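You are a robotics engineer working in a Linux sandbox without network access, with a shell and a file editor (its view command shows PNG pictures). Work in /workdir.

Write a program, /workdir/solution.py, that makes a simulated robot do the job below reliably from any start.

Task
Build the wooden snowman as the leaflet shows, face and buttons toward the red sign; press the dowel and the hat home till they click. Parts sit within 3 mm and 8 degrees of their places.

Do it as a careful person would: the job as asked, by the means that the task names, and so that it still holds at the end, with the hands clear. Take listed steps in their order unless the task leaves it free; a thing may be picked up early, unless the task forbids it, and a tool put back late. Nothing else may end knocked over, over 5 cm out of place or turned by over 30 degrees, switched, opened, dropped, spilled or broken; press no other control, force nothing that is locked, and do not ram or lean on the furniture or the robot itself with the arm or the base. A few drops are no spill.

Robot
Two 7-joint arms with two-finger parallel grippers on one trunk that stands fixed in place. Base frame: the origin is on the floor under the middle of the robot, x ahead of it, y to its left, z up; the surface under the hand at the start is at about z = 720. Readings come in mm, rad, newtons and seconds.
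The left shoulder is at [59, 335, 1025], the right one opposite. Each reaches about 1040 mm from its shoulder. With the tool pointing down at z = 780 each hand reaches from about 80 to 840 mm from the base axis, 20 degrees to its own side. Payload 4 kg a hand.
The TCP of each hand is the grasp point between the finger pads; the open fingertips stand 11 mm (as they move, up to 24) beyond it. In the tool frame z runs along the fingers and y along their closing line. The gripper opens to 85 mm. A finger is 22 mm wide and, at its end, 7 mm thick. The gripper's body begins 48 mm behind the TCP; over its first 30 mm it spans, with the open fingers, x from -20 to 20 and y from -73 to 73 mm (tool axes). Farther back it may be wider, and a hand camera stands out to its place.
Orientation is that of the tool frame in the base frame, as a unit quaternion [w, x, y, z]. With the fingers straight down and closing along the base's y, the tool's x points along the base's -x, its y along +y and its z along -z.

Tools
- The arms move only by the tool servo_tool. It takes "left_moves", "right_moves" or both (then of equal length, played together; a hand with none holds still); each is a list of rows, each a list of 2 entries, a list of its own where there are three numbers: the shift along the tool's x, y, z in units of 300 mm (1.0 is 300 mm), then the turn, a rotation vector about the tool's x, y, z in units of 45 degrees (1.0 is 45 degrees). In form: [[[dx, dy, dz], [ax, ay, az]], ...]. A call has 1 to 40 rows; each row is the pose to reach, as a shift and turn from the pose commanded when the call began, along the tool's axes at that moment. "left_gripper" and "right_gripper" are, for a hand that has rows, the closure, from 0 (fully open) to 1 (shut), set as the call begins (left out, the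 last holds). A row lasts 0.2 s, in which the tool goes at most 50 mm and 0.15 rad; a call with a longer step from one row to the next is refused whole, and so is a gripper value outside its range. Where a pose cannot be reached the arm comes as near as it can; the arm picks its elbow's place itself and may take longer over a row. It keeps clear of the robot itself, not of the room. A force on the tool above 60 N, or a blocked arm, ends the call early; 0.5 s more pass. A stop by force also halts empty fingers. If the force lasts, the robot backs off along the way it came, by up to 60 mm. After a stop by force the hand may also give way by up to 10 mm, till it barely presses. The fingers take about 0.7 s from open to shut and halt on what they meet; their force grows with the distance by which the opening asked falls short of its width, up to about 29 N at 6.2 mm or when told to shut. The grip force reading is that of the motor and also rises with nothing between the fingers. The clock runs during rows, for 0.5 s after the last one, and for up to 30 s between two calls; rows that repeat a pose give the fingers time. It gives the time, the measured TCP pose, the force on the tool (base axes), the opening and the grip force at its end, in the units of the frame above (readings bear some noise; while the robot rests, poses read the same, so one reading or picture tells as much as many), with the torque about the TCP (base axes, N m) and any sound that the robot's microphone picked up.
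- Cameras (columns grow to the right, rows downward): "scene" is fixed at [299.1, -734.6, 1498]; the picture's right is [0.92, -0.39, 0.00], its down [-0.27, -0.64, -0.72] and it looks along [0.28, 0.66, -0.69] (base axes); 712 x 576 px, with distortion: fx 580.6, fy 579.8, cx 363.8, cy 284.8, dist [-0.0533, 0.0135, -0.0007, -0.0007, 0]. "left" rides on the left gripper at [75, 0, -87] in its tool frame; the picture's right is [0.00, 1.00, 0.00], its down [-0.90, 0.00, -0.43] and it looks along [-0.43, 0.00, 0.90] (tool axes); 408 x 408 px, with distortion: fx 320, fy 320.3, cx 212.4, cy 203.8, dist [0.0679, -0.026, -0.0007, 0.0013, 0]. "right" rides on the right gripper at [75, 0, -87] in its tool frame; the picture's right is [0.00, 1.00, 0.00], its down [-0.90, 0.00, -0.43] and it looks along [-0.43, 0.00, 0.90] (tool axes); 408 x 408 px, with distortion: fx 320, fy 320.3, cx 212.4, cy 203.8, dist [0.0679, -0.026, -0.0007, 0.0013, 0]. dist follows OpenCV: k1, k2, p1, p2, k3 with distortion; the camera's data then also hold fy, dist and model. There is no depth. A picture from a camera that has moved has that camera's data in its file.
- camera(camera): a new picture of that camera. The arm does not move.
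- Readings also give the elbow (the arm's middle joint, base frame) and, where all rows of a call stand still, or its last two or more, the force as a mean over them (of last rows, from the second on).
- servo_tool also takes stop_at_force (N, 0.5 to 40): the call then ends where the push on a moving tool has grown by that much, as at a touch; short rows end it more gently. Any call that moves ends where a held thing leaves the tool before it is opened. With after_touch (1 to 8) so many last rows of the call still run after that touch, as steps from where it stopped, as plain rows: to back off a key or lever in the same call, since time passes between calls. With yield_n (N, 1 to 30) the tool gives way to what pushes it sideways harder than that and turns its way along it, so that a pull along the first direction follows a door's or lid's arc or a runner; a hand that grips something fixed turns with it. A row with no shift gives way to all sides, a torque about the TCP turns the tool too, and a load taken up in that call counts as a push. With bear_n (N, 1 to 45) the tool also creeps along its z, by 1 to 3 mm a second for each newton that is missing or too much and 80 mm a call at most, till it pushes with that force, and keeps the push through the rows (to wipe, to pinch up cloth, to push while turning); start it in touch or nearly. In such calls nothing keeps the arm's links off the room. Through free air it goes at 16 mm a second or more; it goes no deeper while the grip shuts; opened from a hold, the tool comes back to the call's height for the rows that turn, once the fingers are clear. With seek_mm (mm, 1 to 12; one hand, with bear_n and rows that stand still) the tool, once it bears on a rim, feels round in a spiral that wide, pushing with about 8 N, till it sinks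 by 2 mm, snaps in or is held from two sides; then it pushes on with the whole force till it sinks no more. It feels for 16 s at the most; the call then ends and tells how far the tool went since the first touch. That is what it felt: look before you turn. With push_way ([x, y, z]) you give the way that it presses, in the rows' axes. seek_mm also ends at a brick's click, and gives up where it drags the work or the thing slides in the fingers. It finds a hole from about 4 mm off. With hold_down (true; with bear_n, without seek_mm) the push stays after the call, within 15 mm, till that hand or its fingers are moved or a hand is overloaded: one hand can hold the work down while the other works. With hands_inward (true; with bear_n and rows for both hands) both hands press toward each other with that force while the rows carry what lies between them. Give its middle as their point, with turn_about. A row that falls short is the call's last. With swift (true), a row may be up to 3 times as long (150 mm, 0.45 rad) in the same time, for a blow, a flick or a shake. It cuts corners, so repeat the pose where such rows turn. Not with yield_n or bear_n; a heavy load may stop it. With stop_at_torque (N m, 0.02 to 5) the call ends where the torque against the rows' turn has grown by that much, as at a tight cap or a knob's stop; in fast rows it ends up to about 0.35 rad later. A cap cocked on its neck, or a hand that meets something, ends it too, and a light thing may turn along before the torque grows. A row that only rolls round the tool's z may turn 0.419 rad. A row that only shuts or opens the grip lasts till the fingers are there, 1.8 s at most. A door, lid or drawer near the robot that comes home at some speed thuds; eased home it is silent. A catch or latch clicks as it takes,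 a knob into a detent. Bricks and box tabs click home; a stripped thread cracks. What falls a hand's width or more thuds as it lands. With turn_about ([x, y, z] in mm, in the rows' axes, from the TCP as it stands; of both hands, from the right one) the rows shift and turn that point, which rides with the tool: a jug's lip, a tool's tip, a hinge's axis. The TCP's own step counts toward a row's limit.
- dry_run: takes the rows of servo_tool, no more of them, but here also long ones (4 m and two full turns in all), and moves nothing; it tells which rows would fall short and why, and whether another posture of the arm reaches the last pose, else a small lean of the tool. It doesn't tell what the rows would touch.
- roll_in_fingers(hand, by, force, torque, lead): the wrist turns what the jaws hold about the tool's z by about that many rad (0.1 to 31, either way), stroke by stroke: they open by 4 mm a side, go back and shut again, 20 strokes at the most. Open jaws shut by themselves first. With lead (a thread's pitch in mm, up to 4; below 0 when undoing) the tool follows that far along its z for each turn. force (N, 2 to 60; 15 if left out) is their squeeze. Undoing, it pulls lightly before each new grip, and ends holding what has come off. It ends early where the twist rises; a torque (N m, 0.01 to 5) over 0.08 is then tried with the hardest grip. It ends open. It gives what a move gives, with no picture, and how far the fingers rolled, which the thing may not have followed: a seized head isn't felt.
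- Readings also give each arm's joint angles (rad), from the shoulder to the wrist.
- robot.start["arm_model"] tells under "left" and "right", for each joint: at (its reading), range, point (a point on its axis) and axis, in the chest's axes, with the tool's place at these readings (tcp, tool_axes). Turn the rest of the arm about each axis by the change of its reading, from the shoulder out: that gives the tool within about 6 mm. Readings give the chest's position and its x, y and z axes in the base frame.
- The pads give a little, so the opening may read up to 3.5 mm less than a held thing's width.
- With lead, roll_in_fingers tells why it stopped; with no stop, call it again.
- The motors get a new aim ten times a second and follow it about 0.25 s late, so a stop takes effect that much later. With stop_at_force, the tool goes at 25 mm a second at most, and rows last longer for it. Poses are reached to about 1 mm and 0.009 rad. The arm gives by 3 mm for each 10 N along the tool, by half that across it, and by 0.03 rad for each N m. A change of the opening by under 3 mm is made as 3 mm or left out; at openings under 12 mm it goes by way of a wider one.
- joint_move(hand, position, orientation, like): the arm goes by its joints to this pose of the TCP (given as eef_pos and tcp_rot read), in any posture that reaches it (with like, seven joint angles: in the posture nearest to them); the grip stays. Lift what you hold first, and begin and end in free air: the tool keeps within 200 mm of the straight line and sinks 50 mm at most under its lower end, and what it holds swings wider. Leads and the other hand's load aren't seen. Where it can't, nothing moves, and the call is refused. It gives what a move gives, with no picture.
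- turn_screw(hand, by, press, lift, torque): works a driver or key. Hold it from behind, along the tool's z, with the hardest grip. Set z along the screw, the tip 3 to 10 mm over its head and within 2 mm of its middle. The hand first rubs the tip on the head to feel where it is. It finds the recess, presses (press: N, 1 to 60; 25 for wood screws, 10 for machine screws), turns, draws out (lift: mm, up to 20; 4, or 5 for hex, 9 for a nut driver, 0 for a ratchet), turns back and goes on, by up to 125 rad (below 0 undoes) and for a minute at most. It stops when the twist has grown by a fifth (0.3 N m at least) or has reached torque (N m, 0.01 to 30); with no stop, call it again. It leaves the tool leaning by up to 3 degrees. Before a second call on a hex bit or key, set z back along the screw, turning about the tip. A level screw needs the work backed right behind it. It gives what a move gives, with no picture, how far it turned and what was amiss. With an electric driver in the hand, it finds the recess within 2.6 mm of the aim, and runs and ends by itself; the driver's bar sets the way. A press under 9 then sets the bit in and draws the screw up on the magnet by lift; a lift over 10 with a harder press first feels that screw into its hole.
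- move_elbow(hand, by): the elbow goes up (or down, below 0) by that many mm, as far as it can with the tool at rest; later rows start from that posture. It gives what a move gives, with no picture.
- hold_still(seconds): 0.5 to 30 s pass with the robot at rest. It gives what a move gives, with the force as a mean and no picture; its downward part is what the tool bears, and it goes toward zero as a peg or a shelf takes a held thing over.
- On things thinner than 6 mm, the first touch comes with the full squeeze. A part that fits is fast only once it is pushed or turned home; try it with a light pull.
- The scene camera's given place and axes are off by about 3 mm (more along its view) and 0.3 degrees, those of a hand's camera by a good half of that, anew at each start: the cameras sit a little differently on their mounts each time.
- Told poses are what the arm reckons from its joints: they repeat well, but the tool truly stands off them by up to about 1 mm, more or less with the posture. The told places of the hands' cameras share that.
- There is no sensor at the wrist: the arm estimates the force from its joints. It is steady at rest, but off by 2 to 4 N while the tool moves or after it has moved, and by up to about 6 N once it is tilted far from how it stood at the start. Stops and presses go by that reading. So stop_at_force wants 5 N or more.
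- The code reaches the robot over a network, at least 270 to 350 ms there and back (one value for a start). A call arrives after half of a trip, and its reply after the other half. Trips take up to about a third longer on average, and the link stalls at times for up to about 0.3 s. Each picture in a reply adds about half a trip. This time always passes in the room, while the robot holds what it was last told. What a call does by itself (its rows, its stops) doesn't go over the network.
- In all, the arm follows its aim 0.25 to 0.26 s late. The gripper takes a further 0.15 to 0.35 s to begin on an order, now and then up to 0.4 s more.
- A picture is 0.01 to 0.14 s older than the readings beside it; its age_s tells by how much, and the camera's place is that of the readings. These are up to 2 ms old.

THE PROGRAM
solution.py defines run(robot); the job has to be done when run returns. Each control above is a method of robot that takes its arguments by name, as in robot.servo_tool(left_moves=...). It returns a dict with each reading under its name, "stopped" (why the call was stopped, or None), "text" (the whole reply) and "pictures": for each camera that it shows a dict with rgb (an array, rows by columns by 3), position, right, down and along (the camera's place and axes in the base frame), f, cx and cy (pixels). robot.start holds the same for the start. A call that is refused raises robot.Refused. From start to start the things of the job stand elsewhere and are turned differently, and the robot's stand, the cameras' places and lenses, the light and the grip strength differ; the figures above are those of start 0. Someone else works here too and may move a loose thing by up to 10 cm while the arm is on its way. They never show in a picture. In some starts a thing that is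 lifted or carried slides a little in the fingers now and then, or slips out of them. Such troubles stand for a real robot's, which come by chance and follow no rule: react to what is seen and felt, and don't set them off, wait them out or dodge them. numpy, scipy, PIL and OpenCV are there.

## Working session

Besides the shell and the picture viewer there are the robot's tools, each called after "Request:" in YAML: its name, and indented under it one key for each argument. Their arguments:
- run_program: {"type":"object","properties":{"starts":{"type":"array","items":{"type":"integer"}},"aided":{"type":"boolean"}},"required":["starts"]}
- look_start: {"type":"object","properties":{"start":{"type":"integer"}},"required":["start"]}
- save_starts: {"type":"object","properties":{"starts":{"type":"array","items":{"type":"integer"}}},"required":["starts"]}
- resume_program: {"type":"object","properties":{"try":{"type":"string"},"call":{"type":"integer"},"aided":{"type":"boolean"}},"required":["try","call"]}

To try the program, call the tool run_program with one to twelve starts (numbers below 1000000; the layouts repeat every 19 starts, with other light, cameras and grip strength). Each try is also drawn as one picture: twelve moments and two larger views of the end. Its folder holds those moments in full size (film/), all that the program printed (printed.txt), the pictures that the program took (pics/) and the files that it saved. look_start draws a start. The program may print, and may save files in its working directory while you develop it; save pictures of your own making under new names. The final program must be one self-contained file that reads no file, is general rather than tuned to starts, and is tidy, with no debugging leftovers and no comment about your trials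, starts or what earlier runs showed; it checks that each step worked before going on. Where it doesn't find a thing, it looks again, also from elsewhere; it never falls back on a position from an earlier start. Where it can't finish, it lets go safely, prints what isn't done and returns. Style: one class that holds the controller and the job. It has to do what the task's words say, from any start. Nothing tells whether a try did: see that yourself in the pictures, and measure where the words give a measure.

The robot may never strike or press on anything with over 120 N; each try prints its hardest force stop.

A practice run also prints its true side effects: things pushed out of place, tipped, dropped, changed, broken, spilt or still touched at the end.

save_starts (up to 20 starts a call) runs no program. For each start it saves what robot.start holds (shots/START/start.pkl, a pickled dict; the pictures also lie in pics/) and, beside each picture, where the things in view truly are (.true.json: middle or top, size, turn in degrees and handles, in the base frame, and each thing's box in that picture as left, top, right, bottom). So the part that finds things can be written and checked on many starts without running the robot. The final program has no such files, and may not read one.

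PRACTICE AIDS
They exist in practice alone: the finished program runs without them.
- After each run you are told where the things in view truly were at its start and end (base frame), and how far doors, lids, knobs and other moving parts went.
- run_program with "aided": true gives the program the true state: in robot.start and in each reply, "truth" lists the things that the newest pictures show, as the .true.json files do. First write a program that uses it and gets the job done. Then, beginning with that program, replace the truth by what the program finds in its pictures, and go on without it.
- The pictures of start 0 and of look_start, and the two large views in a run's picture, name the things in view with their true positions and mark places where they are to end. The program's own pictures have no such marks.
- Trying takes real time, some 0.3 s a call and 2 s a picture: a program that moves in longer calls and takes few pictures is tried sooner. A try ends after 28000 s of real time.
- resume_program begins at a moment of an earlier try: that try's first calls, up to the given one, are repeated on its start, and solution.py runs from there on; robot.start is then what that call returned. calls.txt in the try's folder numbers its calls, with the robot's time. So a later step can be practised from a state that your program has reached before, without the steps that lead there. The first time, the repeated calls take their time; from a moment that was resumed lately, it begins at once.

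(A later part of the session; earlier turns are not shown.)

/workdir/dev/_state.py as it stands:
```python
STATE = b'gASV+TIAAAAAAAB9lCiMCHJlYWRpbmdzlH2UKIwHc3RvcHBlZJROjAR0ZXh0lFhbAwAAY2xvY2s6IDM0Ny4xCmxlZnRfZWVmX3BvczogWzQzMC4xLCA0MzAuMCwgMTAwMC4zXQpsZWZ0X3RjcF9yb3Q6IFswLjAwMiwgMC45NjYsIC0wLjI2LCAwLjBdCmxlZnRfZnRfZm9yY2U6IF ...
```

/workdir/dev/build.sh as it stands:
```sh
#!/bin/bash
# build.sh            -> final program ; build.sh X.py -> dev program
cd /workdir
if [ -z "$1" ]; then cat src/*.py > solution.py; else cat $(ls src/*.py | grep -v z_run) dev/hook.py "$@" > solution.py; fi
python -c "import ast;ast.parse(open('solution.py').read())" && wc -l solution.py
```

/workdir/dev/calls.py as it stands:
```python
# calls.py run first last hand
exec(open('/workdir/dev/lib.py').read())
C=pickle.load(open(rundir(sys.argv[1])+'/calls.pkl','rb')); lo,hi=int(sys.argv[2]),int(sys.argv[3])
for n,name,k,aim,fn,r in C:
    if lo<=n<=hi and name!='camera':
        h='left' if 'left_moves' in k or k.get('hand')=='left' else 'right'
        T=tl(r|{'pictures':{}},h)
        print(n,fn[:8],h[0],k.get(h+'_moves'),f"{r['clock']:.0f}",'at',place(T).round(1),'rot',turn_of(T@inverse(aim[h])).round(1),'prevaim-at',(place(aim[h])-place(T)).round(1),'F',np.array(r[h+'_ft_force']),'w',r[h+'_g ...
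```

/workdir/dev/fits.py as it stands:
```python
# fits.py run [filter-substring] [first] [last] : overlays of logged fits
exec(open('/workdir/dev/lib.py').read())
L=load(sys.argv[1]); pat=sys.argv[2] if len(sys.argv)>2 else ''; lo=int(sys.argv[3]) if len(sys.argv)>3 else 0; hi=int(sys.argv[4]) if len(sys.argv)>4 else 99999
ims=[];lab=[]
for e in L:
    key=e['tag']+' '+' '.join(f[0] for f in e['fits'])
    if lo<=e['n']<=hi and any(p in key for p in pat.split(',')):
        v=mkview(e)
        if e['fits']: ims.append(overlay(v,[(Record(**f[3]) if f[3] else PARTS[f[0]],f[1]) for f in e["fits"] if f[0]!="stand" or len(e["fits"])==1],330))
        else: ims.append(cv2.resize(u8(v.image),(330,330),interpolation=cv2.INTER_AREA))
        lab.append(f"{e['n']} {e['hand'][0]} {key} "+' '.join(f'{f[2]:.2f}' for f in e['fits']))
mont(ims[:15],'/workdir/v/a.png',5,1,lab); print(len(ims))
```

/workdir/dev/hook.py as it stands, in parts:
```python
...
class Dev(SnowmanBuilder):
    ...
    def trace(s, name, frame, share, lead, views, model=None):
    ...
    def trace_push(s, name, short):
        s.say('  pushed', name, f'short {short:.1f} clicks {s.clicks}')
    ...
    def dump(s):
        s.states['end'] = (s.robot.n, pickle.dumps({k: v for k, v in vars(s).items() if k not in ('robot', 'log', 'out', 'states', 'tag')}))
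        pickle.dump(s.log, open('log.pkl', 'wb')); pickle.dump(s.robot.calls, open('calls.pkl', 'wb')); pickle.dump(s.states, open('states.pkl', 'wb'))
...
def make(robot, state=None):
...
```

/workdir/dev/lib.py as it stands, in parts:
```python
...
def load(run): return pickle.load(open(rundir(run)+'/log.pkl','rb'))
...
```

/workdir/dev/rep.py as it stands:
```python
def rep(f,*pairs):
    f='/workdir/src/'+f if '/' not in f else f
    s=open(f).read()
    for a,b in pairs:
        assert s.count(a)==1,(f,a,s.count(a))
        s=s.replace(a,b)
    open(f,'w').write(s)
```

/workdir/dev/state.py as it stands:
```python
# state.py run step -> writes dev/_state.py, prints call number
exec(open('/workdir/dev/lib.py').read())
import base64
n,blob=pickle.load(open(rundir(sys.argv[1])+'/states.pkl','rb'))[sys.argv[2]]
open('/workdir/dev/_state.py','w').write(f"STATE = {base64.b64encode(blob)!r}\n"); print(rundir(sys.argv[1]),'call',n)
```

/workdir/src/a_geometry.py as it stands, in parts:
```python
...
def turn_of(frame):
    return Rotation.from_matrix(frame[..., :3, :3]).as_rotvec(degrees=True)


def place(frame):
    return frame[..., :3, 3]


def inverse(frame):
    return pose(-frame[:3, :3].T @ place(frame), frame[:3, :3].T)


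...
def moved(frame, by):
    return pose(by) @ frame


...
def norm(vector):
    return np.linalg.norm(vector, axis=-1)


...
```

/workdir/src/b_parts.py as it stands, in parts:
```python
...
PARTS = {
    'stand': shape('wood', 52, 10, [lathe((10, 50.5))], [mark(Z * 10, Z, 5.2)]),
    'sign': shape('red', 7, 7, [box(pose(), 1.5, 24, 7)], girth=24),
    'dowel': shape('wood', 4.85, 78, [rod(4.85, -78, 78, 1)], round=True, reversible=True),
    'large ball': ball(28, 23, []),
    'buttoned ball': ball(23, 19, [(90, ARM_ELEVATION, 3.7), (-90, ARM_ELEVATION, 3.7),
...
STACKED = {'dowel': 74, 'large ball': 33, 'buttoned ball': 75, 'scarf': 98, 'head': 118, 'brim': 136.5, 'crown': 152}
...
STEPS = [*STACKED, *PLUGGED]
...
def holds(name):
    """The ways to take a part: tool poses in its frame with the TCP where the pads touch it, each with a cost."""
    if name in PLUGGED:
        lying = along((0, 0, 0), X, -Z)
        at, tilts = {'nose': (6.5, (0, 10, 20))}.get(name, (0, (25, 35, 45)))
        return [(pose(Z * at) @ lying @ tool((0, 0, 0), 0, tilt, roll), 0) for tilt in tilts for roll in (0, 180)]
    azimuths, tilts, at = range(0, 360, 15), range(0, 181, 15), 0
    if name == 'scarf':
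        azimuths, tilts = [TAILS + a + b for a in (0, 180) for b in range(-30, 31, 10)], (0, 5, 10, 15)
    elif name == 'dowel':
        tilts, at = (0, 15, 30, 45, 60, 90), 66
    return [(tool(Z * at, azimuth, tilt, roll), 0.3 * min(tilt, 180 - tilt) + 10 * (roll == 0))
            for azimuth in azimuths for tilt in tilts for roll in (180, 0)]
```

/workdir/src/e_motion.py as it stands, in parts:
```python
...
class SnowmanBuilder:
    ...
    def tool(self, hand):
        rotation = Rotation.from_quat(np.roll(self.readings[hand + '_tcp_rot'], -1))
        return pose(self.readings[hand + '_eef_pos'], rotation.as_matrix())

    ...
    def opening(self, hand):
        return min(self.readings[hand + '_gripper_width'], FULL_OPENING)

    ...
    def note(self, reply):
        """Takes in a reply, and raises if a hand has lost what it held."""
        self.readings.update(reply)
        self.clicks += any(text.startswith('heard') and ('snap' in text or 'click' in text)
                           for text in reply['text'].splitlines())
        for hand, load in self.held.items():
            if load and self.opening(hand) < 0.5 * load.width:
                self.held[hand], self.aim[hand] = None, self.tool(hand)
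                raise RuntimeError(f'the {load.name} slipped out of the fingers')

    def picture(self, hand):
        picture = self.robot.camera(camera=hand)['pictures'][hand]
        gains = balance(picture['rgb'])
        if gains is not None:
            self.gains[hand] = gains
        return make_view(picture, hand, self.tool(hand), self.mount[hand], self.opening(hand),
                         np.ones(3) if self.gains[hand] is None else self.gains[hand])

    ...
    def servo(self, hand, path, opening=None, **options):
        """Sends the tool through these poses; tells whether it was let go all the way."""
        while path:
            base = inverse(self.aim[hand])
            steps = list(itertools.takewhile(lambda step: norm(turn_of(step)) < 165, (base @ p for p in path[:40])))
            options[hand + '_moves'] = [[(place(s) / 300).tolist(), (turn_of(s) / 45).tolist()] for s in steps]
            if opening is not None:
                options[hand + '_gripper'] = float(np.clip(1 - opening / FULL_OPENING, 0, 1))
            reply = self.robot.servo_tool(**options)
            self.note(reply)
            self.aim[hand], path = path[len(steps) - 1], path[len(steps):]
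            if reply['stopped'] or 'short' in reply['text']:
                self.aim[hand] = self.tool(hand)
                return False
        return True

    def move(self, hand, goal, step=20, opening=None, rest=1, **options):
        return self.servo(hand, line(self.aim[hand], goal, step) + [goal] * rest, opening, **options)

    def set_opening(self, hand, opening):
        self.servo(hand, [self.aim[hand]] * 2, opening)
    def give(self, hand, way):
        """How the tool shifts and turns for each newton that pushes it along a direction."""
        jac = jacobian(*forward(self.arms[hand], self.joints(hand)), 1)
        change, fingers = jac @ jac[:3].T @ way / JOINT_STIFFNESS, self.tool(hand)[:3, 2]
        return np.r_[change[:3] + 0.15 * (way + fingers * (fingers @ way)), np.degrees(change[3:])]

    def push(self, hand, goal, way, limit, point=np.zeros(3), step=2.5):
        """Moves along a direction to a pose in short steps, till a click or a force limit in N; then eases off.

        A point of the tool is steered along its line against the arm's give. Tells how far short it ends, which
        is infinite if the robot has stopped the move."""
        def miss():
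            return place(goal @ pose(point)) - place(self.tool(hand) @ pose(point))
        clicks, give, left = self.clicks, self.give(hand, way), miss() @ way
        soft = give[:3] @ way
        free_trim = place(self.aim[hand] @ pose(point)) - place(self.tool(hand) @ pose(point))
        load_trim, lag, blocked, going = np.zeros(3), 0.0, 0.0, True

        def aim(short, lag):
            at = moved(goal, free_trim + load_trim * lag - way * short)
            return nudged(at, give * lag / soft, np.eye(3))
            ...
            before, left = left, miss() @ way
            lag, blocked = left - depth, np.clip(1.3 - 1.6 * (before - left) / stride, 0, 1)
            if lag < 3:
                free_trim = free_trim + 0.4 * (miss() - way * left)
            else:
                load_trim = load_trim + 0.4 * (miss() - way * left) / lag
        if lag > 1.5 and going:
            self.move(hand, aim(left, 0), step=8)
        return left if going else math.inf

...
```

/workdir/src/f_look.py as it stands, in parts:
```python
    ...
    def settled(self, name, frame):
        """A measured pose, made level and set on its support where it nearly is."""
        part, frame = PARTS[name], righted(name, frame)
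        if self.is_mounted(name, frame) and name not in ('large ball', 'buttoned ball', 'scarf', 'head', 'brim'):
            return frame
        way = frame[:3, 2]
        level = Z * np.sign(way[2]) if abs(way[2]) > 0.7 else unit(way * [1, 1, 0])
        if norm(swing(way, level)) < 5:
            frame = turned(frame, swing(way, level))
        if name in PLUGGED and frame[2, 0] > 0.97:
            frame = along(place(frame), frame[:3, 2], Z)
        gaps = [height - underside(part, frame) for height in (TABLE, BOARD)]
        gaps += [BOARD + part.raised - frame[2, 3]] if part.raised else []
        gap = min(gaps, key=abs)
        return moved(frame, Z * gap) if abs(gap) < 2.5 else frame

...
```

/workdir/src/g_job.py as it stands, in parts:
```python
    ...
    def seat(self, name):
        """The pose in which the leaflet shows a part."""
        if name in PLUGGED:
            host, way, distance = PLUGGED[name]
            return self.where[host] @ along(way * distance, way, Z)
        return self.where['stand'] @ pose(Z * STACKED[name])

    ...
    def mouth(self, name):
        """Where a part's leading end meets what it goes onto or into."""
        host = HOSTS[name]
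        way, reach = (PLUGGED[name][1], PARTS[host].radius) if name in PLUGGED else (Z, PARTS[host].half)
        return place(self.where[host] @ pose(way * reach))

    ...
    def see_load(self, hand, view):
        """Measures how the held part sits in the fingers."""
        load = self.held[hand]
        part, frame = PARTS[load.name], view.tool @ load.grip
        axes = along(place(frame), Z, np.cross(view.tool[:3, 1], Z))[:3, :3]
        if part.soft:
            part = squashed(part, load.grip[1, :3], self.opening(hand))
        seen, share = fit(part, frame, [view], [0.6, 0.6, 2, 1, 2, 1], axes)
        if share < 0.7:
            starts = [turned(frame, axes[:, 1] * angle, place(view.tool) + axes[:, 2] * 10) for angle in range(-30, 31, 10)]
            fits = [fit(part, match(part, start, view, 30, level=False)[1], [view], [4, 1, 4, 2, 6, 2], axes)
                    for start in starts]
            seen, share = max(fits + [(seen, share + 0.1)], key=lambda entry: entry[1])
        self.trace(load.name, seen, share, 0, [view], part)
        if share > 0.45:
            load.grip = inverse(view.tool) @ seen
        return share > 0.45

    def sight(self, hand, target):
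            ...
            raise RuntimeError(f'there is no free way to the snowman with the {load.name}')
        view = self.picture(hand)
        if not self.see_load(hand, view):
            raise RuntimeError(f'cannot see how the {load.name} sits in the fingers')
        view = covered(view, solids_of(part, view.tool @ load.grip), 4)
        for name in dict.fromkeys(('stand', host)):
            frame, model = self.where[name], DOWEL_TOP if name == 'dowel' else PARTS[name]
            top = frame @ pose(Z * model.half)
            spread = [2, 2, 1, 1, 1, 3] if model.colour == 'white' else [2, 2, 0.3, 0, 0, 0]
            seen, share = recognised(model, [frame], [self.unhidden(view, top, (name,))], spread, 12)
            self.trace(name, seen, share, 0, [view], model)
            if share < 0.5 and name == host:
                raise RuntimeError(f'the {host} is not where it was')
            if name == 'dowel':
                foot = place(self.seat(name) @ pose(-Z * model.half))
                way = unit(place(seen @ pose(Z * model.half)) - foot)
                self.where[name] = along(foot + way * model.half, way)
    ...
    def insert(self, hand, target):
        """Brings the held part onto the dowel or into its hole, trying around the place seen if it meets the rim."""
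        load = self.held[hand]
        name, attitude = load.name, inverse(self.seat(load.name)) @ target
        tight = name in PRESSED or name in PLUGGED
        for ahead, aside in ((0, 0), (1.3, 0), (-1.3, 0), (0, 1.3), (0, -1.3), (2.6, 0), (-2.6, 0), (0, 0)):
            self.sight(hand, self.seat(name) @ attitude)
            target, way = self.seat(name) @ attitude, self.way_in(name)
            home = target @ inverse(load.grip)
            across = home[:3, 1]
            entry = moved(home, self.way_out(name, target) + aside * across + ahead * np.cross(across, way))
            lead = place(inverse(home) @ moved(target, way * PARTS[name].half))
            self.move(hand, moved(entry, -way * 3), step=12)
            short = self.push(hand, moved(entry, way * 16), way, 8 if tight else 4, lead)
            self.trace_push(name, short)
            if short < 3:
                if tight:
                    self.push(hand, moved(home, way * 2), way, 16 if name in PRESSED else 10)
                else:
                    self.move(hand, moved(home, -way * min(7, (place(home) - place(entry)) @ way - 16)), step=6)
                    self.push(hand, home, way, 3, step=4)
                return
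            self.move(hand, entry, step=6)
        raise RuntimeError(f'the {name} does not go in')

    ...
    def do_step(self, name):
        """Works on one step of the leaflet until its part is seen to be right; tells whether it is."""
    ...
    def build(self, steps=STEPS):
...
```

```bash
cd /workdir && grep -v "inspect.* 1 \[" runs/017_start0/trace.txt | cut -c1-170; python dev/calls.py 17 9 32 | cut -c1-170
```

```text
[0 347s] === STEP scarf
[4 354s] inspect scarf l 2 [472.1 363.1 729.8] az 12.8 tilt 1.4 share 0.92 lead inf err [ 4.1  3.1 -0.2] yaw -1.2 truetilt 0
[4 354s] PLAN scarf left cost 20 pick az -162 tilt 5 camaz -162 put az 5 tilt 5 camaz 5 [595. -67. 834.] yaw 180 grip [-5.   0.  20.1]
[6 360s] take scarf l 1 [472.1 362.9 729.8] az 13.7 tilt 0.0 share 0.84 lead 0.0 err [ 4.1  2.9 -0.2] yaw -0.3 truetilt 0
[15 382s] see_load scarf l 1 [569.4 -57.3 901.4] az 176.5 tilt 2.0 share 0.73 lead 0.0 err [-6.6 -3.3 -0.6] yaw 2.5 truetilt 0
[15 382s] sight stand l 1 [594.9 -65.9 736. ] az 179.8 tilt 0.0 share 1.00 lead 0.0 err [-1.1  0.1  0. ] yaw -0.2 truetilt 0
[15 382s] sight dowel l 1 [595.2 -66.3 810. ] az -0.2 tilt 0.7 share 0.97 lead 0.0 err [ 0.2 -0.3  0. ] yaw 89.8 truetilt 1
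[24 394s]   pushed scarf short 0.2 clicks 1
[25 394s]    CALL servo_tool stopped in row 4 (left hand): the held thing left the tool; the commanded pose is now the measured one []
[42 425s] inspect scarf r 2 [594.7 -66.7 833.7] az 175.6 tilt 2.1 share 0.86 lead inf err [-5.3 -3.7 -0.3] yaw -1.4 truetilt 0
[42 425s] PLAN scarf right cost 16 pick az -152 tilt 0 camaz 31 put az 35 tilt 0 camaz 35 [595. -68. 834.] yaw 180 grip [ 0.   0.  19.6]
[44 430s] take scarf r 1 [593.5 -66.2 833.7] az 176.4 tilt 0.0 share 0.85 lead 0.0 err [-6.5 -3.2 -0.3] yaw -0.6 truetilt 0
[57 453s] inspect scarf r 2 [594.6 -66.5 832.2] az 179.2 tilt 0.3 share 0.92 lead inf err [-4.4 -4.5 -1.8] yaw -0.8 truetilt 0
[57 453s] === DONE scarf
[57 453s] === STEP head
[73 493s] inspect head l 2 [591.8 183.6 744.2] az 114.2 tilt 97.3 share 0.93 lead 2.0 err [-0.2 -0.4  0.2] yaw -103.8 truetilt 95
[73 493s] PLAN head left cost 97 pick az -135 tilt 39 camaz 22 put az 45 tilt 60 camaz 45 [594. -67. 854.] yaw 180 grip [-0.  -0.  16.7]
[76 503s] take head l 1 [591.  183.8 745. ] az 114.5 tilt 97.3 share 0.86 lead 0.0 err [-1.  -0.2  1. ] yaw -103.5 truetilt 95
[85 523s] see_load head l 1 [606.4 -43.8 915.1] az -179.8 tilt 2.2 share 0.97 lead 0.0 err [-0.6 -0.8  0.1] yaw -0.8 truetilt 2
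[85 523s] sight stand l 1 [594.2 -65.4 736. ] az 180.0 tilt 0.0 share 1.00 lead 0.0 err [-0.8 -0.4  0. ] yaw -0.0 truetilt 0
[85 523s] sight dowel l 1 [593.7 -64.3 810. ] az 0.2 tilt 0.4 share 0.90 lead 0.0 err [-1.3  0.7  0. ] yaw 90.2 truetilt 1
[94 535s]   pushed head short -0.5 clicks 1
[107 568s] inspect head r 2 [594.8 -66.3 854.7] az 180.0 tilt 0.4 share 0.87 lead 5.9 err [-0.2 -1.3  0.7] yaw -0.0 truetilt 0
[107 568s] === DONE head
[107 568s] === STEP brim
[111 576s] inspect brim r 2 [ 654.4 -286.   738. ] az 1.6 tilt 0.6 share 0.84 lead inf err [-0.6 -1.   1. ] yaw -178.4 truetilt 0
[111 576s] PLAN brim right cost 5 pick az -47 tilt 0 camaz 137 put az -45 tilt 0 camaz -45 [595. -67. 872.] yaw 180 grip [ 0.  0. 10.]
[113 583s] take brim r 1 [ 654.5 -286.2  737.5] az 1.6 tilt 0.0 share 0.88 lead 0.0 err [-0.5 -1.2  0.5] yaw -178.4 truetilt 0
[121 601s] see_load brim r 1 [569.8 -66.3 920.2] az 179.8 tilt 0.8 share 0.80 lead 0.0 err [-0.2 -0.3  0.2] yaw -178.2 truetilt 1
[121 601s] sight stand r 1 [594.8 -66.1 736. ] az 179.7 tilt 0.0 share 0.99 lead 0.0 err [-0.2 -1.1  0. ] yaw -0.3 truetilt 0
[121 601s] sight dowel r 1 [594.7 -65.8 810. ] az -0.2 tilt 0.3 share 0.91 lead 0.0 err [-0.3 -0.8  0. ] yaw 89.8 truetilt 0
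[130 613s]   pushed brim short -0.9 clicks 1
[139 628s] inspect brim r 2 [596.  -67.  873.2] az 177.3 tilt 0.5 share 0.92 lead inf err [-0.  -1.   1.2] yaw 179.3 truetilt 0
[139 628s] === DONE brim
[139 628s] === STEP crown
[143 637s] inspect crown r 2 [ 598.4 -404.   740.8] az -1.3 tilt 1.9 share 0.92 lead inf err [-0.6 -1.   1.8] yaw 154.7 truetilt 0
[143 637s] PLAN crown right cost 19 pick az 135 tilt 0 camaz -31 put az -30 tilt 0 camaz -30 [595. -66. 888.] yaw -0 grip [-0.  0. 12.]
[145 642s] take crown r 1 [ 597.9 -403.2  739. ] az -1.3 tilt 0.0 share 1.00 lead 0.0 err [-1.1 -0.2  0. ] yaw 154.7 truetilt 0
[152 655s] see_load crown r 1 [570.1 -65.6 911.2] az -0.2 tilt 0.8 share 0.98 lead 0.0 err [-0.9 -0.6  0.2] yaw 154.8 truetilt 0
[152 655s] sight stand r 1 [594.9 -66.4 736. ] az 179.7 tilt 0.0 share 0.98 lead 0.0 err [-0.1 -1.4  0. ] yaw -0.3 truetilt 0
[152 655s] sight dowel r 1 [595.2 -66.7 810. ] az 0.0 tilt 0.3 share 1.00 lead 0.0 err [ 0.2 -0.7  0. ] yaw 90.0 truetilt 0
[161 668s]   pushed crown short 0.2 clicks 1
[166 673s]    CALL servo_tool None ['heard: snap']
[173 687s] inspect crown r 2 [595.5 -67.3 890. ] az -0.6 tilt 1.7 share 0.90 lead inf err [ 0.5 -1.3  1. ] yaw 154.4 truetilt 0
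[173 687s] === DONE crown
9 push l 2 365 at [469.2 362.  750. ] rot [-0.   0.1  0. ] prevaim-at [-0.1 -0.2  4.3] F [ 0.9 -1.   1. ] w 56.4 0.0
10 take l 2 367 at [469.3 362.  750.4] rot [-0.1  0.1  0. ] prevaim-at [-0.5 -0.1 -0.3] F [ 0.8 -0.9  1.9] w 36.1 1.6
11 carry l 4 368 at [468.7 362.4 775.5] rot [-0.   0.1  0. ] prevaim-at [  0.1  -0.5 -25.4] F [ 0.1 -0.3  1. ] w 36.1 0.6
12 <genexpr r 18 374 at [ 430.5 -430.2  999.7] rot [ 51.8  -3.5 -73.7] prevaim-at [ 140.6  383.7 -125.5] F [-0.1  1.2  0.4] w 84.9 0.0
13 go l 27 380 at [567.6 -36.6 969.2] rot [  0.3  -1.1 158.1] prevaim-at [ -98.8  398.5 -194.1] F [ 0.8 -1.1  1.5] w 36.1 1.1
14 go l 4 382 at [572.3 -56.6 922.6] rot [-0.6 -0.6  7.8] prevaim-at [-4.3 20.  47.4] F [ 1.2 -0.1  1.6] w 36.1 1.0
16 insert l 4 384 at [596.3 -66.5 925.9] rot [ 0.5 -2.1  3.1] prevaim-at [-23.4  10.   -3.4] F [0.9 0.2 0.6] w 36.1 1.1
17 push l 2 385 at [596.6 -65.6 923.7] rot [ 0.1 -0.1 -0.1] prevaim-at [ 0.1 -0.7  2.6] F [ 0.6 -0.5  0.8] w 36.1 1.1
18 push l 2 386 at [597.3 -66.1 921.4] rot [ 0.1 -0.1 -0.1] prevaim-at [-0.2  0.   2.4] F [ 1.4 -0.9  1. ] w 36.1 1.2
19 push l 2 388 at [596.7 -66.1 918.6] rot [ 0.1 -0.2 -0.1] prevaim-at [ 0.4 -0.2  2.7] F [ 0.5 -0.3  1.2] w 36.1 0.8
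20 push l 2 389 at [596.5 -66.  916.4] rot [ 0.  -0.2 -0.1] prevaim-at [ 0.3 -0.4  2.4] F [ 1.5 -0.2  0.5] w 36.1 0.6
21 push l 2 390 at [596.7 -66.4 913.4] rot [ 0.2 -0.  -0.1] prevaim-at [ 0.1 -0.1  2.9] F [1.  0.3 0.8] w 36.1 0.6
22 push l 2 392 at [596.6 -66.6 911.6] rot [ 0.  -0.2 -0.1] prevaim-at [0.3 0.  2.2] F [ 1.1 -1.   1.6] w 36.1 0.8
23 push l 2 393 at [596.6 -66.4 908. ] rot [ 0.1 -0.1 -0.1] prevaim-at [ 0.3 -0.2  3.3] F [ 1.3 -1.2  0.8] w 36.1 1.0
24 push l 2 394 at [596.8 -66.5 907.5] rot [ 0.  -0.2 -0.1] prevaim-at [-0.   0.1  1.3] F [ 1.2 -0.6  0.7] w 36.1 1.1
25 insert l 9 396 at [596.7 -66.  885.5] rot [ 0.2  0.  -0.1] prevaim-at [ 0.4 -0.5 22.3] F [ 1.1 -0.1  0.9] w 36.1 1.1
26 push l 2 397 at [596.8 -65.3 882. ] rot [-0.1 -0.1 -0. ] prevaim-at [-0.1 -0.7  3.5] F [ 1.4 -0.9  1.2] w 35.6 1.2
27 push l 2 398 at [597.2 -65.1 877.4] rot [ 0.1 -0.1 -0.1] prevaim-at [-0.2 -0.1  4.1] F [ 2.3 -0.2  0.5] w 36.1 1.1
28 push l 2 399 at [597.  -65.2 873.3] rot [ 0.  -0.2 -0.1] prevaim-at [0.  0.1 4.2] F [ 1.6 -0.1  0.6] w 36.1 1.0
29 push l 2 400 at [597.1 -65.3 868.8] rot [ 0.1 -0.1 -0.1] prevaim-at [-0.  -0.   4.7] F [ 0.7 -0.4 -0.3] w 35.6 1.1
30 push l 2 402 at [597.1 -65.2 865.5] rot [ 0.1 -0.1 -0.1] prevaim-at [-0.  -0.1  4. ] F [ 0.3 -0.3  0.1] w 36.1 1.1
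31 push l 2 403 at [597.2 -65.5 860.8] rot [ 0.1 -0.1 -0.1] prevaim-at [-0.   0.1  4.7] F [0.7 0.3 0.6] w 36.1 0.7
32 push l 2 404 at [597.3 -65.5 857.8] rot [ 0.1 -0.1 -0.1] prevaim-at [-0.3  0.2  3.7] F [ 0.5 -0.4  1.3] w 36.1 1.6
```

```bash
cd /workdir && python - <<'E'
exec(open('dev/rep.py').read())
rep('e_motion.py',
('''against the arm's give. Tells how far short it ends, which
        is infinite if the robot has stopped the move."""''','''against the arm's give. Tells how far short it ends."""'''),
("return left if going else math.inf","return left"),
('''            self.aim[hand], path = path[len(steps) - 1], path[len(steps):]
            if reply['stopped'] or 'short' in reply['text']:
                self.aim[hand] = self.tool(hand)
                return False
''','''            if reply['stopped'] or 'short' in reply['text']:
                self.aim[hand] = self.tool(hand)
                if not (self.held[hand] and 'left the tool' in str(reply['stopped'])):
                    return False
                offsets = inverse(self.aim[hand]) @ np.array(path[:len(steps)])
                path = path[(norm(place(offsets)) + 5 * norm(turn_of(offsets))).argmin():]
            else:
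                self.aim[hand], path = path[len(steps) - 1], path[len(steps):]
'''),
('''            if load and self.opening(hand) < 0.5 * load.width:''','''            if load and (self.opening(hand) < 0.5 * load.width or self.readings[hand + '_finger_force'] < 0.25):'''))
rep('g_job.py',
("[0.6, 0.6, 2, 1, 2, 1]","[0.6, 0.6, 2, 1, 2, 3]"),
('''            short = self.push(hand, moved(entry, way * 16), way, 8 if tight else 4, lead)
            self.trace_push(name, short)
            if short < 3:
''','''            self.push(hand, moved(entry, way * 16), way, 8 if tight else 4, lead)
            if PARTS[name].soft:
                self.see_load(hand, self.picture(hand))
            depth = (place(self.tool(hand) @ load.grip) - self.mouth(name)) @ way + PARTS[name].half
            self.trace_push(name, 6 - depth)
            if depth > 3:
'''))
E
cat > dev/x6.py <<'E'
TRIES = 3
def run(robot):
    b = make(robot, STATE)
    try:
        for n in STEPS:
            if n not in b.built and not b.do_step(n): break
    finally:
        b.dump()
E
python dev/state.py 17 end; tail -2 runs/017_start0/calls.txt; dev/build.sh dev/_state.py dev/x6.py
```

```text
/workdir/runs/017_start0 call 173
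332 687.4 s servo_tool
333 687.7 s camera
1660 solution.py
```

```bash
cd /workdir && python - <<'E'
exec(open('dev/rep.py').read())
rep('e_motion.py',('''            if load and (self.opening(hand) < 0.5 * load.width or self.readings[hand + '_finger_force'] < 0.25):''','''            if load and self.opening(hand) < 0.5 * load.width:'''))
E
dev/build.sh dev/_state.py dev/x6.py
```

```text
1660 solution.py
```

Request:
resume_program:
  try: "017_start0"
  call: 333
  aided: true

```text
start 0: the program ran to its end; ended at 679 s after 2 calls; force stops 0; side effects: snow head on the floor; picture: runs/018_start0/film.png
truly, at the start (base frame, mm): large ball middle [694.0, 38.0, 749.0], turned -54.0 degrees; buttoned ball middle [582.0, -268.0, 745.0], turned 175.0 degrees; felt scarf middle [468.0, 360.0, 730.0], turned 104.0 degrees; snowman head middle [505.0, 144.0, 742.0], turned -152.0 degrees; hat brim middle [655.0, -285.0, 737.0], turned -90.0 degrees; carrot nose middle [535.0, 205.0, 742.0], turned 180.0 degrees; twig arm middle [515.0, 297.0, 742.0], turned 90.0 degrees; twig arm middle [525.0, -397.0, 742.0], turned -90.0 degrees; long dowel middle [665.0, -185.0, 804.0], turned 180.0 degrees; hat crown middle [599.0, -403.0, 739.0], turned -66.0 degrees; log stand middle [595.0, -65.0, 743.0], turned -90.0 degrees; snowman project board middle [575.0, -65.0, 738.0], turned -90.0 degrees; snowman leaflet middle [869.0, -136.0, 853.0], turned -95.0 degrees
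truly, at the end (base frame, mm): large ball middle [581.0, -71.0, 769.0], turned 34.0 degrees; buttoned ball middle [582.0, -71.0, 811.0], turned -90.0 degrees; felt scarf middle [586.0, -69.0, 834.0], turned -93.0 degrees; snowman head middle [262.0, 69.0, 19.0], turned -98.0 degrees; hat brim middle [631.0, -254.0, 749.0], turned -81.0 degrees; carrot nose middle [531.0, 197.0, 742.0], turned 178.0 degrees; twig arm middle [512.0, 291.0, 742.0], turned 88.0 degrees; twig arm middle [501.0, -403.0, 742.0], turned -93.0 degrees; long dowel middle [581.0, -72.0, 810.0], turned -2.0 degrees; hat crown middle [576.0, -411.0, 739.0], turned -68.0 degrees; log stand middle [581.0, -71.0, 743.0], turned -92.0 degrees; snowman leaflet middle [869.0, -136.0, 853.0], turned -95.0 degrees; snowman project board middle [561.0, -73.0, 738.0], turned -92.0 degrees
nose: there is no free place to look from
nose: there is no free place to look from
nose: there is no free place to look from
```

```bash
cd /workdir && python - <<'E'
exec(open('dev/rep.py').read())
rep('b_parts.py',("tool((0, 0, 0), 0, tilt, roll), 0) for tilt in tilts for roll in (0, 180)]","tool((0, 0, 0), 0, tilt, roll), roll / 3) for tilt in tilts for roll in (0, 180)]"))
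rep('f_look.py',('''        gap = min(gaps, key=abs)
''','''        gaps += [self.seat(name)[2, 3] - frame[2, 3]] if name in STACKED else []
        gap = min(gaps, key=abs)
'''))
rep('g_job.py',("spread = [2, 2, 1, 1, 1, 3] if","spread = [2, 2, 0.3, 1, 1, 3] if"))
E
cat > dev/x2.py <<'E'
TRIES = 5
def run(robot):
    b = make(robot)
    try:
        b.build()
    finally:
        b.dump()
E
dev/build.sh dev/x2.py; nproc
```

```text
1659 solution.py
2
```

Request:
run_program:
  starts: [1,2,3,5,7,8]
  aided: true

```text
start 1: the program ran to its end; ended at 179 s after 64 calls; force stops 0; side effects: none; picture: runs/019_start1/film.png
truly, at the start (base frame, mm): large ball middle [644.0, 58.0, 749.0], turned -107.0 degrees; buttoned ball middle [434.0, -125.0, 745.0], turned -71.0 degrees; felt scarf middle [665.0, 298.0, 730.0], turned 118.0 degrees; snowman head middle [472.0, 55.0, 742.0], turned 160.0 degrees; hat brim middle [655.0, -285.0, 737.0], turned -90.0 degrees; carrot nose middle [535.0, 205.0, 742.0], turned 180.0 degrees; twig arm middle [515.0, 297.0, 742.0], turned 90.0 degrees; twig arm middle [525.0, -397.0, 742.0], turned -90.0 degrees; long dowel middle [665.0, -185.0, 804.0], turned -180.0 degrees; hat crown middle [671.0, -455.0, 739.0], turned -57.0 degrees; log stand middle [595.0, -65.0, 743.0], turned -90.0 degrees; snowman project board middle [575.0, -65.0, 738.0], turned -90.0 degrees; snowman leaflet middle [865.0, -42.0, 853.0], turned -89.0 degrees
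truly, at the end (base frame, mm): large ball middle [644.0, 58.0, 749.0], turned -107.0 degrees; buttoned ball middle [434.0, -125.0, 745.0], turned -71.0 degrees; felt scarf middle [665.0, 298.0, 730.0], turned 118.0 degrees; snowman head middle [472.0, 55.0, 742.0], turned 160.0 degrees; hat brim middle [655.0, -285.0, 737.0], turned -90.0 degrees; carrot nose middle [535.0, 205.0, 742.0], turned -180.0 degrees; twig arm middle [515.0, 297.0, 742.0], turned 90.0 degrees; twig arm middle [525.0, -397.0, 742.0], turned -90.0 degrees; long dowel middle [665.0, -189.0, 804.0], turned 180.0 degrees; hat crown middle [671.0, -455.0, 739.0], turned -57.0 degrees
dowel: no hand can get at the dowel
dowel: no hand can get at the dowel
dowel: no hand can get at the dowel
dowel: no hand can get at the dowel
dowel: cannot make out how the dowel lies
Not done: dowel, large ball, buttoned ball, scarf, head, brim, crown, nose, left twig, right twig

start 2: the program ran to its end; ended at 795 s after 378 calls; force stops 0; side effects: none; picture: runs/019_start2/film.png
truly, at the start (base frame, mm): large ball middle [616.0, 63.0, 749.0], turned 120.0 degrees; buttoned ball middle [468.0, -334.0, 745.0], turned -176.0 degrees; felt scarf middle [613.0, 285.0, 730.0], turned -152.0 degrees; snowman head middle [432.0, -205.0, 742.0], turned -155.0 degrees; hat brim middle [655.0, -285.0, 737.0], turned -90.0 degrees; carrot nose middle [535.0, 205.0, 742.0], turned 180.0 degrees; twig arm middle [515.0, 297.0, 742.0], turned 90.0 degrees; twig arm middle [525.0, -397.0, 742.0], turned -90.0 degrees; long dowel middle [665.0, -185.0, 804.0], turned 180.0 degrees; hat crown middle [612.0, -413.0, 739.0], turned -43.0 degrees; log stand middle [595.0, -65.0, 743.0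], turned -90.0 degrees; snowman project board middle [575.0, -65.0, 738.0], turned -90.0 degrees; snowman leaflet middle [856.0, -39.0, 853.0], turned -93.0 degrees
truly, at the end (base frame, mm): large ball middle [596.0, -64.0, 769.0], turned -179.0 degrees; buttoned ball middle [596.0, -63.0, 811.0], turned -90.0 degrees; felt scarf middle [601.0, -61.0, 834.0], turned -91.0 degrees; hat brim middle [596.0, -63.0, 872.0], turned 89.0 degrees; carrot nose middle [535.0, 205.0, 742.0], turned 180.0 degrees; twig arm middle [515.0, 297.0, 742.0], turned 90.0 degrees; twig arm middle [525.0, -397.0, 742.0], turned -90.0 degrees; hat crown middle [596.0, -63.0, 889.0], turned -44.0 degrees
nose: the fingers missed the nose
nose: the fingers missed the nose
nose: the fingers missed the nose
nose: the fingers missed the nose
nose: the fingers missed the nose
Not done: nose, left twig, right twig

start 3: the program ran to its end; ended at 811 s after 360 calls; force stops 0; side effects: none; picture: runs/019_start3/film.png
truly, at the start (base frame, mm): large ball middle [751.0, -166.0, 749.0], turned 151.0 degrees; buttoned ball middle [600.0, -241.0, 745.0], turned -43.0 degrees; felt scarf middle [647.0, 137.0, 730.0], turned -34.0 degrees; snowman head middle [414.0, 115.0, 736.0], turned -108.0 degrees; hat brim middle [705.0, -335.0, 737.0], turned -90.0 degrees; carrot nose middle [585.0, 155.0, 742.0], turned 180.0 degrees; twig arm middle [565.0, 247.0, 742.0], turned 90.0 degrees; twig arm middle [575.0, -447.0, 742.0], turned -90.0 degrees; long dowel middle [715.0, -235.0, 804.0], turned 180.0 degrees; hat crown middle [661.0, -474.0, 739.0], turned -120.0 degrees; log stand middle [645.0, -115.0, 743.0], turned -90.0 degrees; snowman project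 board middle [625.0, -115.0, 738.0], turned -90.0 degrees
truly, at the end (base frame, mm): large ball middle [644.0, -113.0, 769.0], turned -110.0 degrees; buttoned ball middle [644.0, -113.0, 811.0], turned -90.0 degrees; felt scarf middle [649.0, -110.0, 834.0], turned -90.0 degrees; snowman head middle [644.0, -112.0, 854.0], turned 142.0 degrees; hat brim middle [705.0, -335.0, 737.0], turned -90.0 degrees; carrot nose middle [585.0, 155.0, 742.0], turned 180.0 degrees; twig arm middle [565.0, 247.0, 742.0], turned 90.0 degrees; twig arm middle [575.0, -447.0, 742.0], turned -90.0 degrees; long dowel middle [644.0, -113.0, 810.0], turned -59.0 degrees; hat crown middle [661.0, -474.0, 739.0], turned -120.0 degrees
head: there is no free way to the snowman with the head
head: cannot see the head
head: cannot see the head
head: there is no free place to look from
Not done: head, brim, crown, nose, left twig, right twig

start 5: the program ran to its end; ended at 335 s after 161 calls; force stops 0; side effects: none; picture: runs/019_start5/film.png
truly, at the start (base frame, mm): large ball middle [810.0, 264.0, 743.0], turned -13.0 degrees; buttoned ball middle [482.0, -224.0, 745.0], turned -154.0 degrees; felt scarf middle [434.0, 329.0, 730.0], turned 45.0 degrees; snowman head middle [479.0, 104.0, 742.0], turned -127.0 degrees; hat brim middle [655.0, -285.0, 737.0], turned -90.0 degrees; carrot nose middle [535.0, 205.0, 742.0], turned 180.0 degrees; twig arm middle [515.0, 297.0, 742.0], turned 90.0 degrees; twig arm middle [525.0, -397.0, 742.0], turned -90.0 degrees; long dowel middle [665.0, -185.0, 804.0], turned 180.0 degrees; hat crown middle [668.0, -395.0, 739.0], turned -151.0 degrees; log stand middle [595.0, -65.0, 743.0], turned -90.0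 degrees; snowman project board middle [575.0, -65.0, 738.0], turned -90.0 degrees; snowman leaflet middle [868.0, -130.0, 853.0], turned -96.0 degrees
truly, at the end (base frame, mm): large ball middle [810.0, 264.0, 743.0], turned -13.0 degrees; buttoned ball middle [482.0, -224.0, 745.0], turned -154.0 degrees; felt scarf middle [434.0, 329.0, 730.0], turned 45.0 degrees; snowman head middle [479.0, 104.0, 742.0], turned -127.0 degrees; hat brim middle [655.0, -285.0, 737.0], turned -90.0 degrees; carrot nose middle [535.0, 205.0, 742.0], turned 180.0 degrees; twig arm middle [515.0, 297.0, 742.0], turned 90.0 degrees; twig arm middle [525.0, -397.0, 742.0], turned -90.0 degrees; long dowel middle [601.0, 100.0, 731.0], turned -18.0 degrees; hat crown middle [668.0, -395.0, 739.0], turned -151.0 degrees
dowel: the fingers missed the dowel
dowel: there is no free way to the snowman with the dowel
dowel: there is no free way to the snowman with the dowel
dowel: there is no free way to the snowman with the dowel
Not done: dowel, large ball, buttoned ball, scarf, head, brim, crown, nose, left twig, right twig

start 7: the program ran to its end; ended at 887 s after 424 calls; force stops 0; side effects: none; picture: runs/019_start7/film.png
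truly, at the start (base frame, mm): large ball middle [696.0, 105.0, 749.0], turned 43.0 degrees; buttoned ball middle [496.0, -204.0, 745.0], turned 94.0 degrees; felt scarf middle [494.0, 243.0, 730.0], turned -62.0 degrees; snowman head middle [507.0, 94.0, 742.0], turned 75.0 degrees; hat brim middle [655.0, -235.0, 737.0], turned -90.0 degrees; carrot nose middle [535.0, 255.0, 742.0], turned 180.0 degrees; twig arm middle [515.0, 347.0, 742.0], turned 90.0 degrees; twig arm middle [525.0, -347.0, 742.0], turned -90.0 degrees; long dowel middle [665.0, -135.0, 804.0], turned 180.0 degrees; hat crown middle [583.0, -358.0, 739.0], turned -100.0 degrees; log stand middle [595.0, -15.0, 743.0], turned -90.0 degrees; snowman project board middle [575.0, -15.0, 738.0], turned -90.0 degrees
truly, at the end (base frame, mm): large ball middle [596.0, -17.0, 769.0], turned 134.0 degrees; buttoned ball middle [596.0, -17.0, 811.0], turned -91.0 degrees; felt scarf middle [601.0, -14.0, 834.0], turned -89.0 degrees; hat brim middle [595.0, -16.0, 872.0], turned 91.0 degrees; carrot nose middle [535.0, 255.0, 742.0], turned 180.0 degrees; twig arm middle [515.0, 347.0, 742.0], turned 90.0 degrees; twig arm middle [525.0, -347.0, 742.0], turned -90.0 degrees; hat crown middle [595.0, -16.0, 888.0], turned -159.0 degrees
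   REFUSED joint_move it found no way there; nothing moved
nose: the fingers missed the nose
nose: the fingers missed the nose
nose: the fingers missed the nose
nose: the fingers missed the nose
nose: the fingers missed the nose
Not done: nose, left twig, right twig

start 8: the program ran to its end; ended at 557 s after 243 calls; force stops 0; side effects: none; picture: runs/019_start8/film.png
truly, at the start (base frame, mm): large ball middle [616.0, 158.0, 749.0], turned 70.0 degrees; buttoned ball middle [586.0, -317.0, 745.0], turned 147.0 degrees; felt scarf middle [546.0, 300.0, 730.0], turned -92.0 degrees; snowman head middle [433.0, -216.0, 742.0], turned -113.0 degrees; hat brim middle [655.0, -285.0, 737.0], turned -90.0 degrees; carrot nose middle [535.0, 205.0, 742.0], turned 180.0 degrees; twig arm middle [515.0, 297.0, 742.0], turned 90.0 degrees; twig arm middle [525.0, -397.0, 742.0], turned -90.0 degrees; long dowel middle [665.0, -185.0, 804.0], turned 180.0 degrees; hat crown middle [631.0, -396.0, 739.0], turned -169.0 degrees; log stand middle [595.0, -65.0, 743.0], turned -90.0 degrees; snowman project board middle [575.0, -65.0, 738.0], turned -90.0 degrees
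truly, at the end (base frame, mm): large ball middle [593.0, -65.0, 769.0], turned -170.0 degrees; buttoned ball middle [593.0, -66.0, 811.0], turned 121.0 degrees; felt scarf middle [546.0, 300.0, 730.0], turned -92.0 degrees; snowman head middle [433.0, -216.0, 742.0], turned -113.0 degrees; hat brim middle [655.0, -285.0, 737.0], turned -90.0 degrees; carrot nose middle [535.0, 205.0, 742.0], turned 180.0 degrees; twig arm middle [515.0, 297.0, 742.0], turned 90.0 degrees; twig arm middle [525.0, -397.0, 742.0], turned -90.0 degrees; long dowel middle [592.0, -65.0, 810.0], turned 0.0 degrees; hat crown middle [631.0, -396.0, 739.0], turned -169.0 degrees
   REFUSED joint_move it found no way there; nothing moved
   REFUSED joint_move it found no way there; nothing moved
   REFUSED joint_move it found no way there; nothing moved
buttoned ball: the buttoned ball slipped out of the fingers
buttoned ball: the buttoned ball slipped out of the fingers
buttoned ball: the buttoned ball slipped out of the fingers
buttoned ball: no hand can get at the buttoned ball
Not done: buttoned ball, scarf, head, brim, crown, nose, left twig, right twig
```

```bash
cd /workdir; cat > dev/tr.sh <<'E'
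#!/bin/bash
# tr.sh run start [from-step]
f=$(ls -d /workdir/runs/$(printf %03d $1)_start$2)/trace.txt
if [ -n "$3" ]; then sed -n "/=== STEP $3/,\$p" $f; else cat $f; fi | sed 's/  */ /g; s/\[ /[/g; s/ \]/]/g; s/ lead \(0.0\|inf\)//; s/truetilt/tt/; s/share /s/; s/CALL servo_tool//; s/; the commanded.*//' | cut -c1-150
E
chmod +x dev/tr.sh; dev/tr.sh 19 1; echo; dev/tr.sh 19 5; python dev/fits.py 19:1 inspect
```

```text
[27 83s] === STEP dowel
[29 86s] inspect dowel r 1 [773.6 -146.2 728.2] az 77.3 tilt 91.2 s0.62 err [108.6 42.8 -75.8] yaw -12.7 tt 4
[31 90s] inspect dowel r 2 [757.8 -123.8 754.1] az -94.1 tilt 89.1 s0.61 err [92.8 65.2 -49.9] yaw 175.9 tt 4
[31 90s] >> dowel: no hand can get at the dowel
[33 94s] inspect dowel r 1 [762.1 -127.7 753.8] az 95.4 tilt 90.9 s0.59 err [97.1 61.3 -50.2] yaw 5.4 tt 4
[35 99s] inspect dowel r 2 [771.9 -151.8 731.2] az 49.6 tilt 91.2 s0.58 err [106.9 37.2 -72.8] yaw -40.4 tt 4
[35 99s] >> dowel: no hand can get at the dowel
[37 102s] inspect dowel r 1 [774.9 -175.4 728.3] az 86.3 tilt 93.3 s0.74 err [109.9 13.6 -75.7] yaw -3.7 tt 4
[39 107s] inspect dowel r 2 [753.8 -139. 759.5] az 93.1 tilt 90.6 s0.58 err [88.8 50. -44.5] yaw 3.1 tt 4
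[39 107s] >> dowel: no hand can get at the dowel
[41 110s] inspect dowel r 1 [759.2 -133. 759.4] az -87.8 tilt 88.9 s0.62 err [94.2 56. -44.6] yaw -177.8 tt 4
[43 115s] inspect dowel r 2 [774.1 -163.7 728.7] az 130.0 tilt 91.4 s0.73 err [109.1 25.3 -75.3] yaw 40.0 tt 4
[43 115s] >> dowel: no hand can get at the dowel
[45 119s] inspect dowel r 1 [773.8 -154.8 728.5] az 97.3 tilt 91.0 s0.67 err [108.8 34.2 -75.5] yaw 7.3 tt 4
[47 124s] inspect dowel r 2 [761.3 -159.2 746.4] az -99.2 tilt 89.3 s0.34 err [96.3 29.8 -57.6] yaw 170.8 tt 4
[60 168s] inspect dowel l 1 [563.1 376.5 731.7] az 7.2 tilt 90.9 s0.54 err [-101.9 565.5 -72.3] yaw -82.8 tt 4
[62 173s] inspect dowel l 2 [548.8 385.4 725.5] az -174.0 tilt 87.8 s0.42 err [-116.2 574.4 -78.5] yaw 96.0 tt 4
[62 173s] >> dowel: cannot make out how the dowel lies
[62 173s] === FAILED dowel
[64 179s] >> Not done: dowel, large ball, buttoned ball, scarf, head, brim, crown, nose, left twig, right twig

[28 75s] === STEP dowel
[30 78s] inspect dowel r 1 [665.8 -185.5 803.5] az -0.1 tilt 0.8 s0.97 err [0.8 -0.5 -0.5] yaw -90.1 tt 0
[32 82s] inspect dowel r 2 [665.1 -185.5 799.9] az -0.0 tilt 0.0 s0.93 err [0.1 -0.5 -4.1] yaw -90.0 tt 0
[32 82s] PLAN dowel right cost 5 pick az -107 tilt 0 camaz 75 put az -104 tilt 0 camaz -104 [595. -65. 810.] yaw -179 grip [-0. -0. 78.7]
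[34 87s] take dowel r 1 [664. -188.4 798.] az -0.0 tilt 0.0 s1.00 err [-1. -3.4 -6.] yaw -90.0 tt 0
[42 103s] see_load dowel r 1 [595.3 -54. 834.8] az -179.3 tilt 1.0 s0.98 err [0.3 2. -5.2] yaw -90.3 tt 0
[42 103s] sight stand r 1 [594.7 -66. 736.] az -179.5 tilt 0.0 s1.00 err [-0.3 -1. -0.] yaw 0.5 tt 0
[56 121s] pushed dowel short 1.0 clicks 0
[66 137s] inspect dowel r 1 [594.5 -65.7 817.7] az -179.4 tilt 1.3 s0.36 err [-20.5 -74.7 71.7] yaw -70.4 tt 101
[70 148s] inspect dowel r 2 [594.1 -64.6 814.3] az -179.1 tilt 2.7 s0.37 err [-20.9 -73.6 68.3] yaw -70.1 tt 101
[84 185s] inspect dowel l 1 [611.6 6.4 731.6] az -119.4 tilt 89.1 s0.93 err [-3.4 -2.6 -14.4] yaw -10.4 tt 101
[87 194s] inspect dowel l 2 [613.7 7.5 740.] az 71.6 tilt 93.9 s0.65 err [-1.3 -1.5 -6.] yaw -179.4 tt 101
[87 194s] PLAN dowel left cost 40 pick az -110 tilt 0 camaz 70 put az -59 tilt 90 camaz -9 [595. -65. 810.] yaw 121 grip [-66. -0. 20.1]
[90 204s] take dowel l 1 [614.3 8.7 740.] az 70.0 tilt 90.0 s0.65 err [-0.7 -0.3 -6.] yaw 179.0 tt 101
[96 215s] >> dowel: the fingers missed the dowel
[98 219s] inspect dowel l 1 [614.1 11.7 741.7] az -103.1 tilt 89.3 s0.96 err [1.1 2.7 -4.3] yaw -1.1 tt 101
[100 227s] inspect dowel l 2 [613.5 12.3 744.7] az 74.3 tilt 100.8 s0.90 err [0.5 3.3 -1.3] yaw 176.3 tt 101
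[100 227s] PLAN dowel left cost 43 pick az -109 tilt 11 camaz 71 put az -59 tilt 90 camaz -9 [595. -65. 810.] yaw 121 grip [-66. -0. 21.]
[102 234s] take dowel l 1 [612.5 9.1 745.3] az 71.5 tilt 100.8 s0.90 err [-0.5 0.1 -0.7] yaw 173.5 tt 101
[107 242s] >> dowel: there is no free way to the snowman with the dowel
[109 245s] see_load dowel l 1 [599.5 100.4 770.6] az 71.5 tilt 100.5 s1.00 err [-0.5 -0.6 1.6] yaw 174.5 tt 99
[118 258s] inspect dowel l 1 [598.1 107.8 743.9] az -105.3 tilt 85.2 s1.00 err [-0.9 7.8 12.9] yaw 3.7 tt 90
[120 263s] inspect dowel l 2 [599. 98.9 730.8] az 150.7 tilt 90.0 s1.00 err [-0. -1.1 -0.2] yaw -100.3 tt 90
[120 263s] PLAN dowel left cost 41 pick az -109 tilt 0 camaz 71 put az -59 tilt 90 camaz -9 [595. -65. 810.] yaw 121 grip [-66. -0. 20.1]
[122 269s] take dowel l 1 [598.9 99. 730.8] az 71.2 tilt 90.0 s1.00 err [-0.1 -1. -0.2] yaw -179.8 tt 90
[127 278s] >> dowel: there is no free way to the snowman with the dowel
[129 279s] see_load dowel l 1 [599.4 100.4 756.4] az 3.1 tilt 90.0 s1.00 err [-0.6 -0.6 0.4] yaw 112.1 tt 90
[138 294s] inspect dowel l 1 [600.5 100.5 731.4] az -101.9 tilt 89.6 s1.00 err [-0.5 0.5 0.4] yaw 7.1 tt 90
[140 299s] inspect dowel l 2 [600.5 100.3 731.3] az 151.9 tilt 90.1 s0.99 err [-0.5 0.3 0.3] yaw -99.1 tt 90
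[140 299s] PLAN dowel left cost 41 pick az -109 tilt 0 camaz 71 put az -59 tilt 90 camaz -9 [595. -65. 810.] yaw 121 grip [-66. -0. 20.1]
[142 305s] take dowel l 1 [600.2 100.1 730.8] az 71.2 tilt 90.0 s1.00 err [-0.8 0.1 -0.2] yaw -179.8 tt 90
[147 314s] >> dowel: there is no free way to the snowman with the dowel
[147 314s] === FAILED dowel
[149 315s] see_load dowel l 1 [599.7 100.7 756.5] az -107.8 tilt 89.7 s1.00 err [-0.3 -0.3 0.5] yaw 1.2 tt 90
[161 335s] >> Not done: dowel, large ball, buttoned ball, scarf, head, brim, crown, nose, left twig, right twig
12
```

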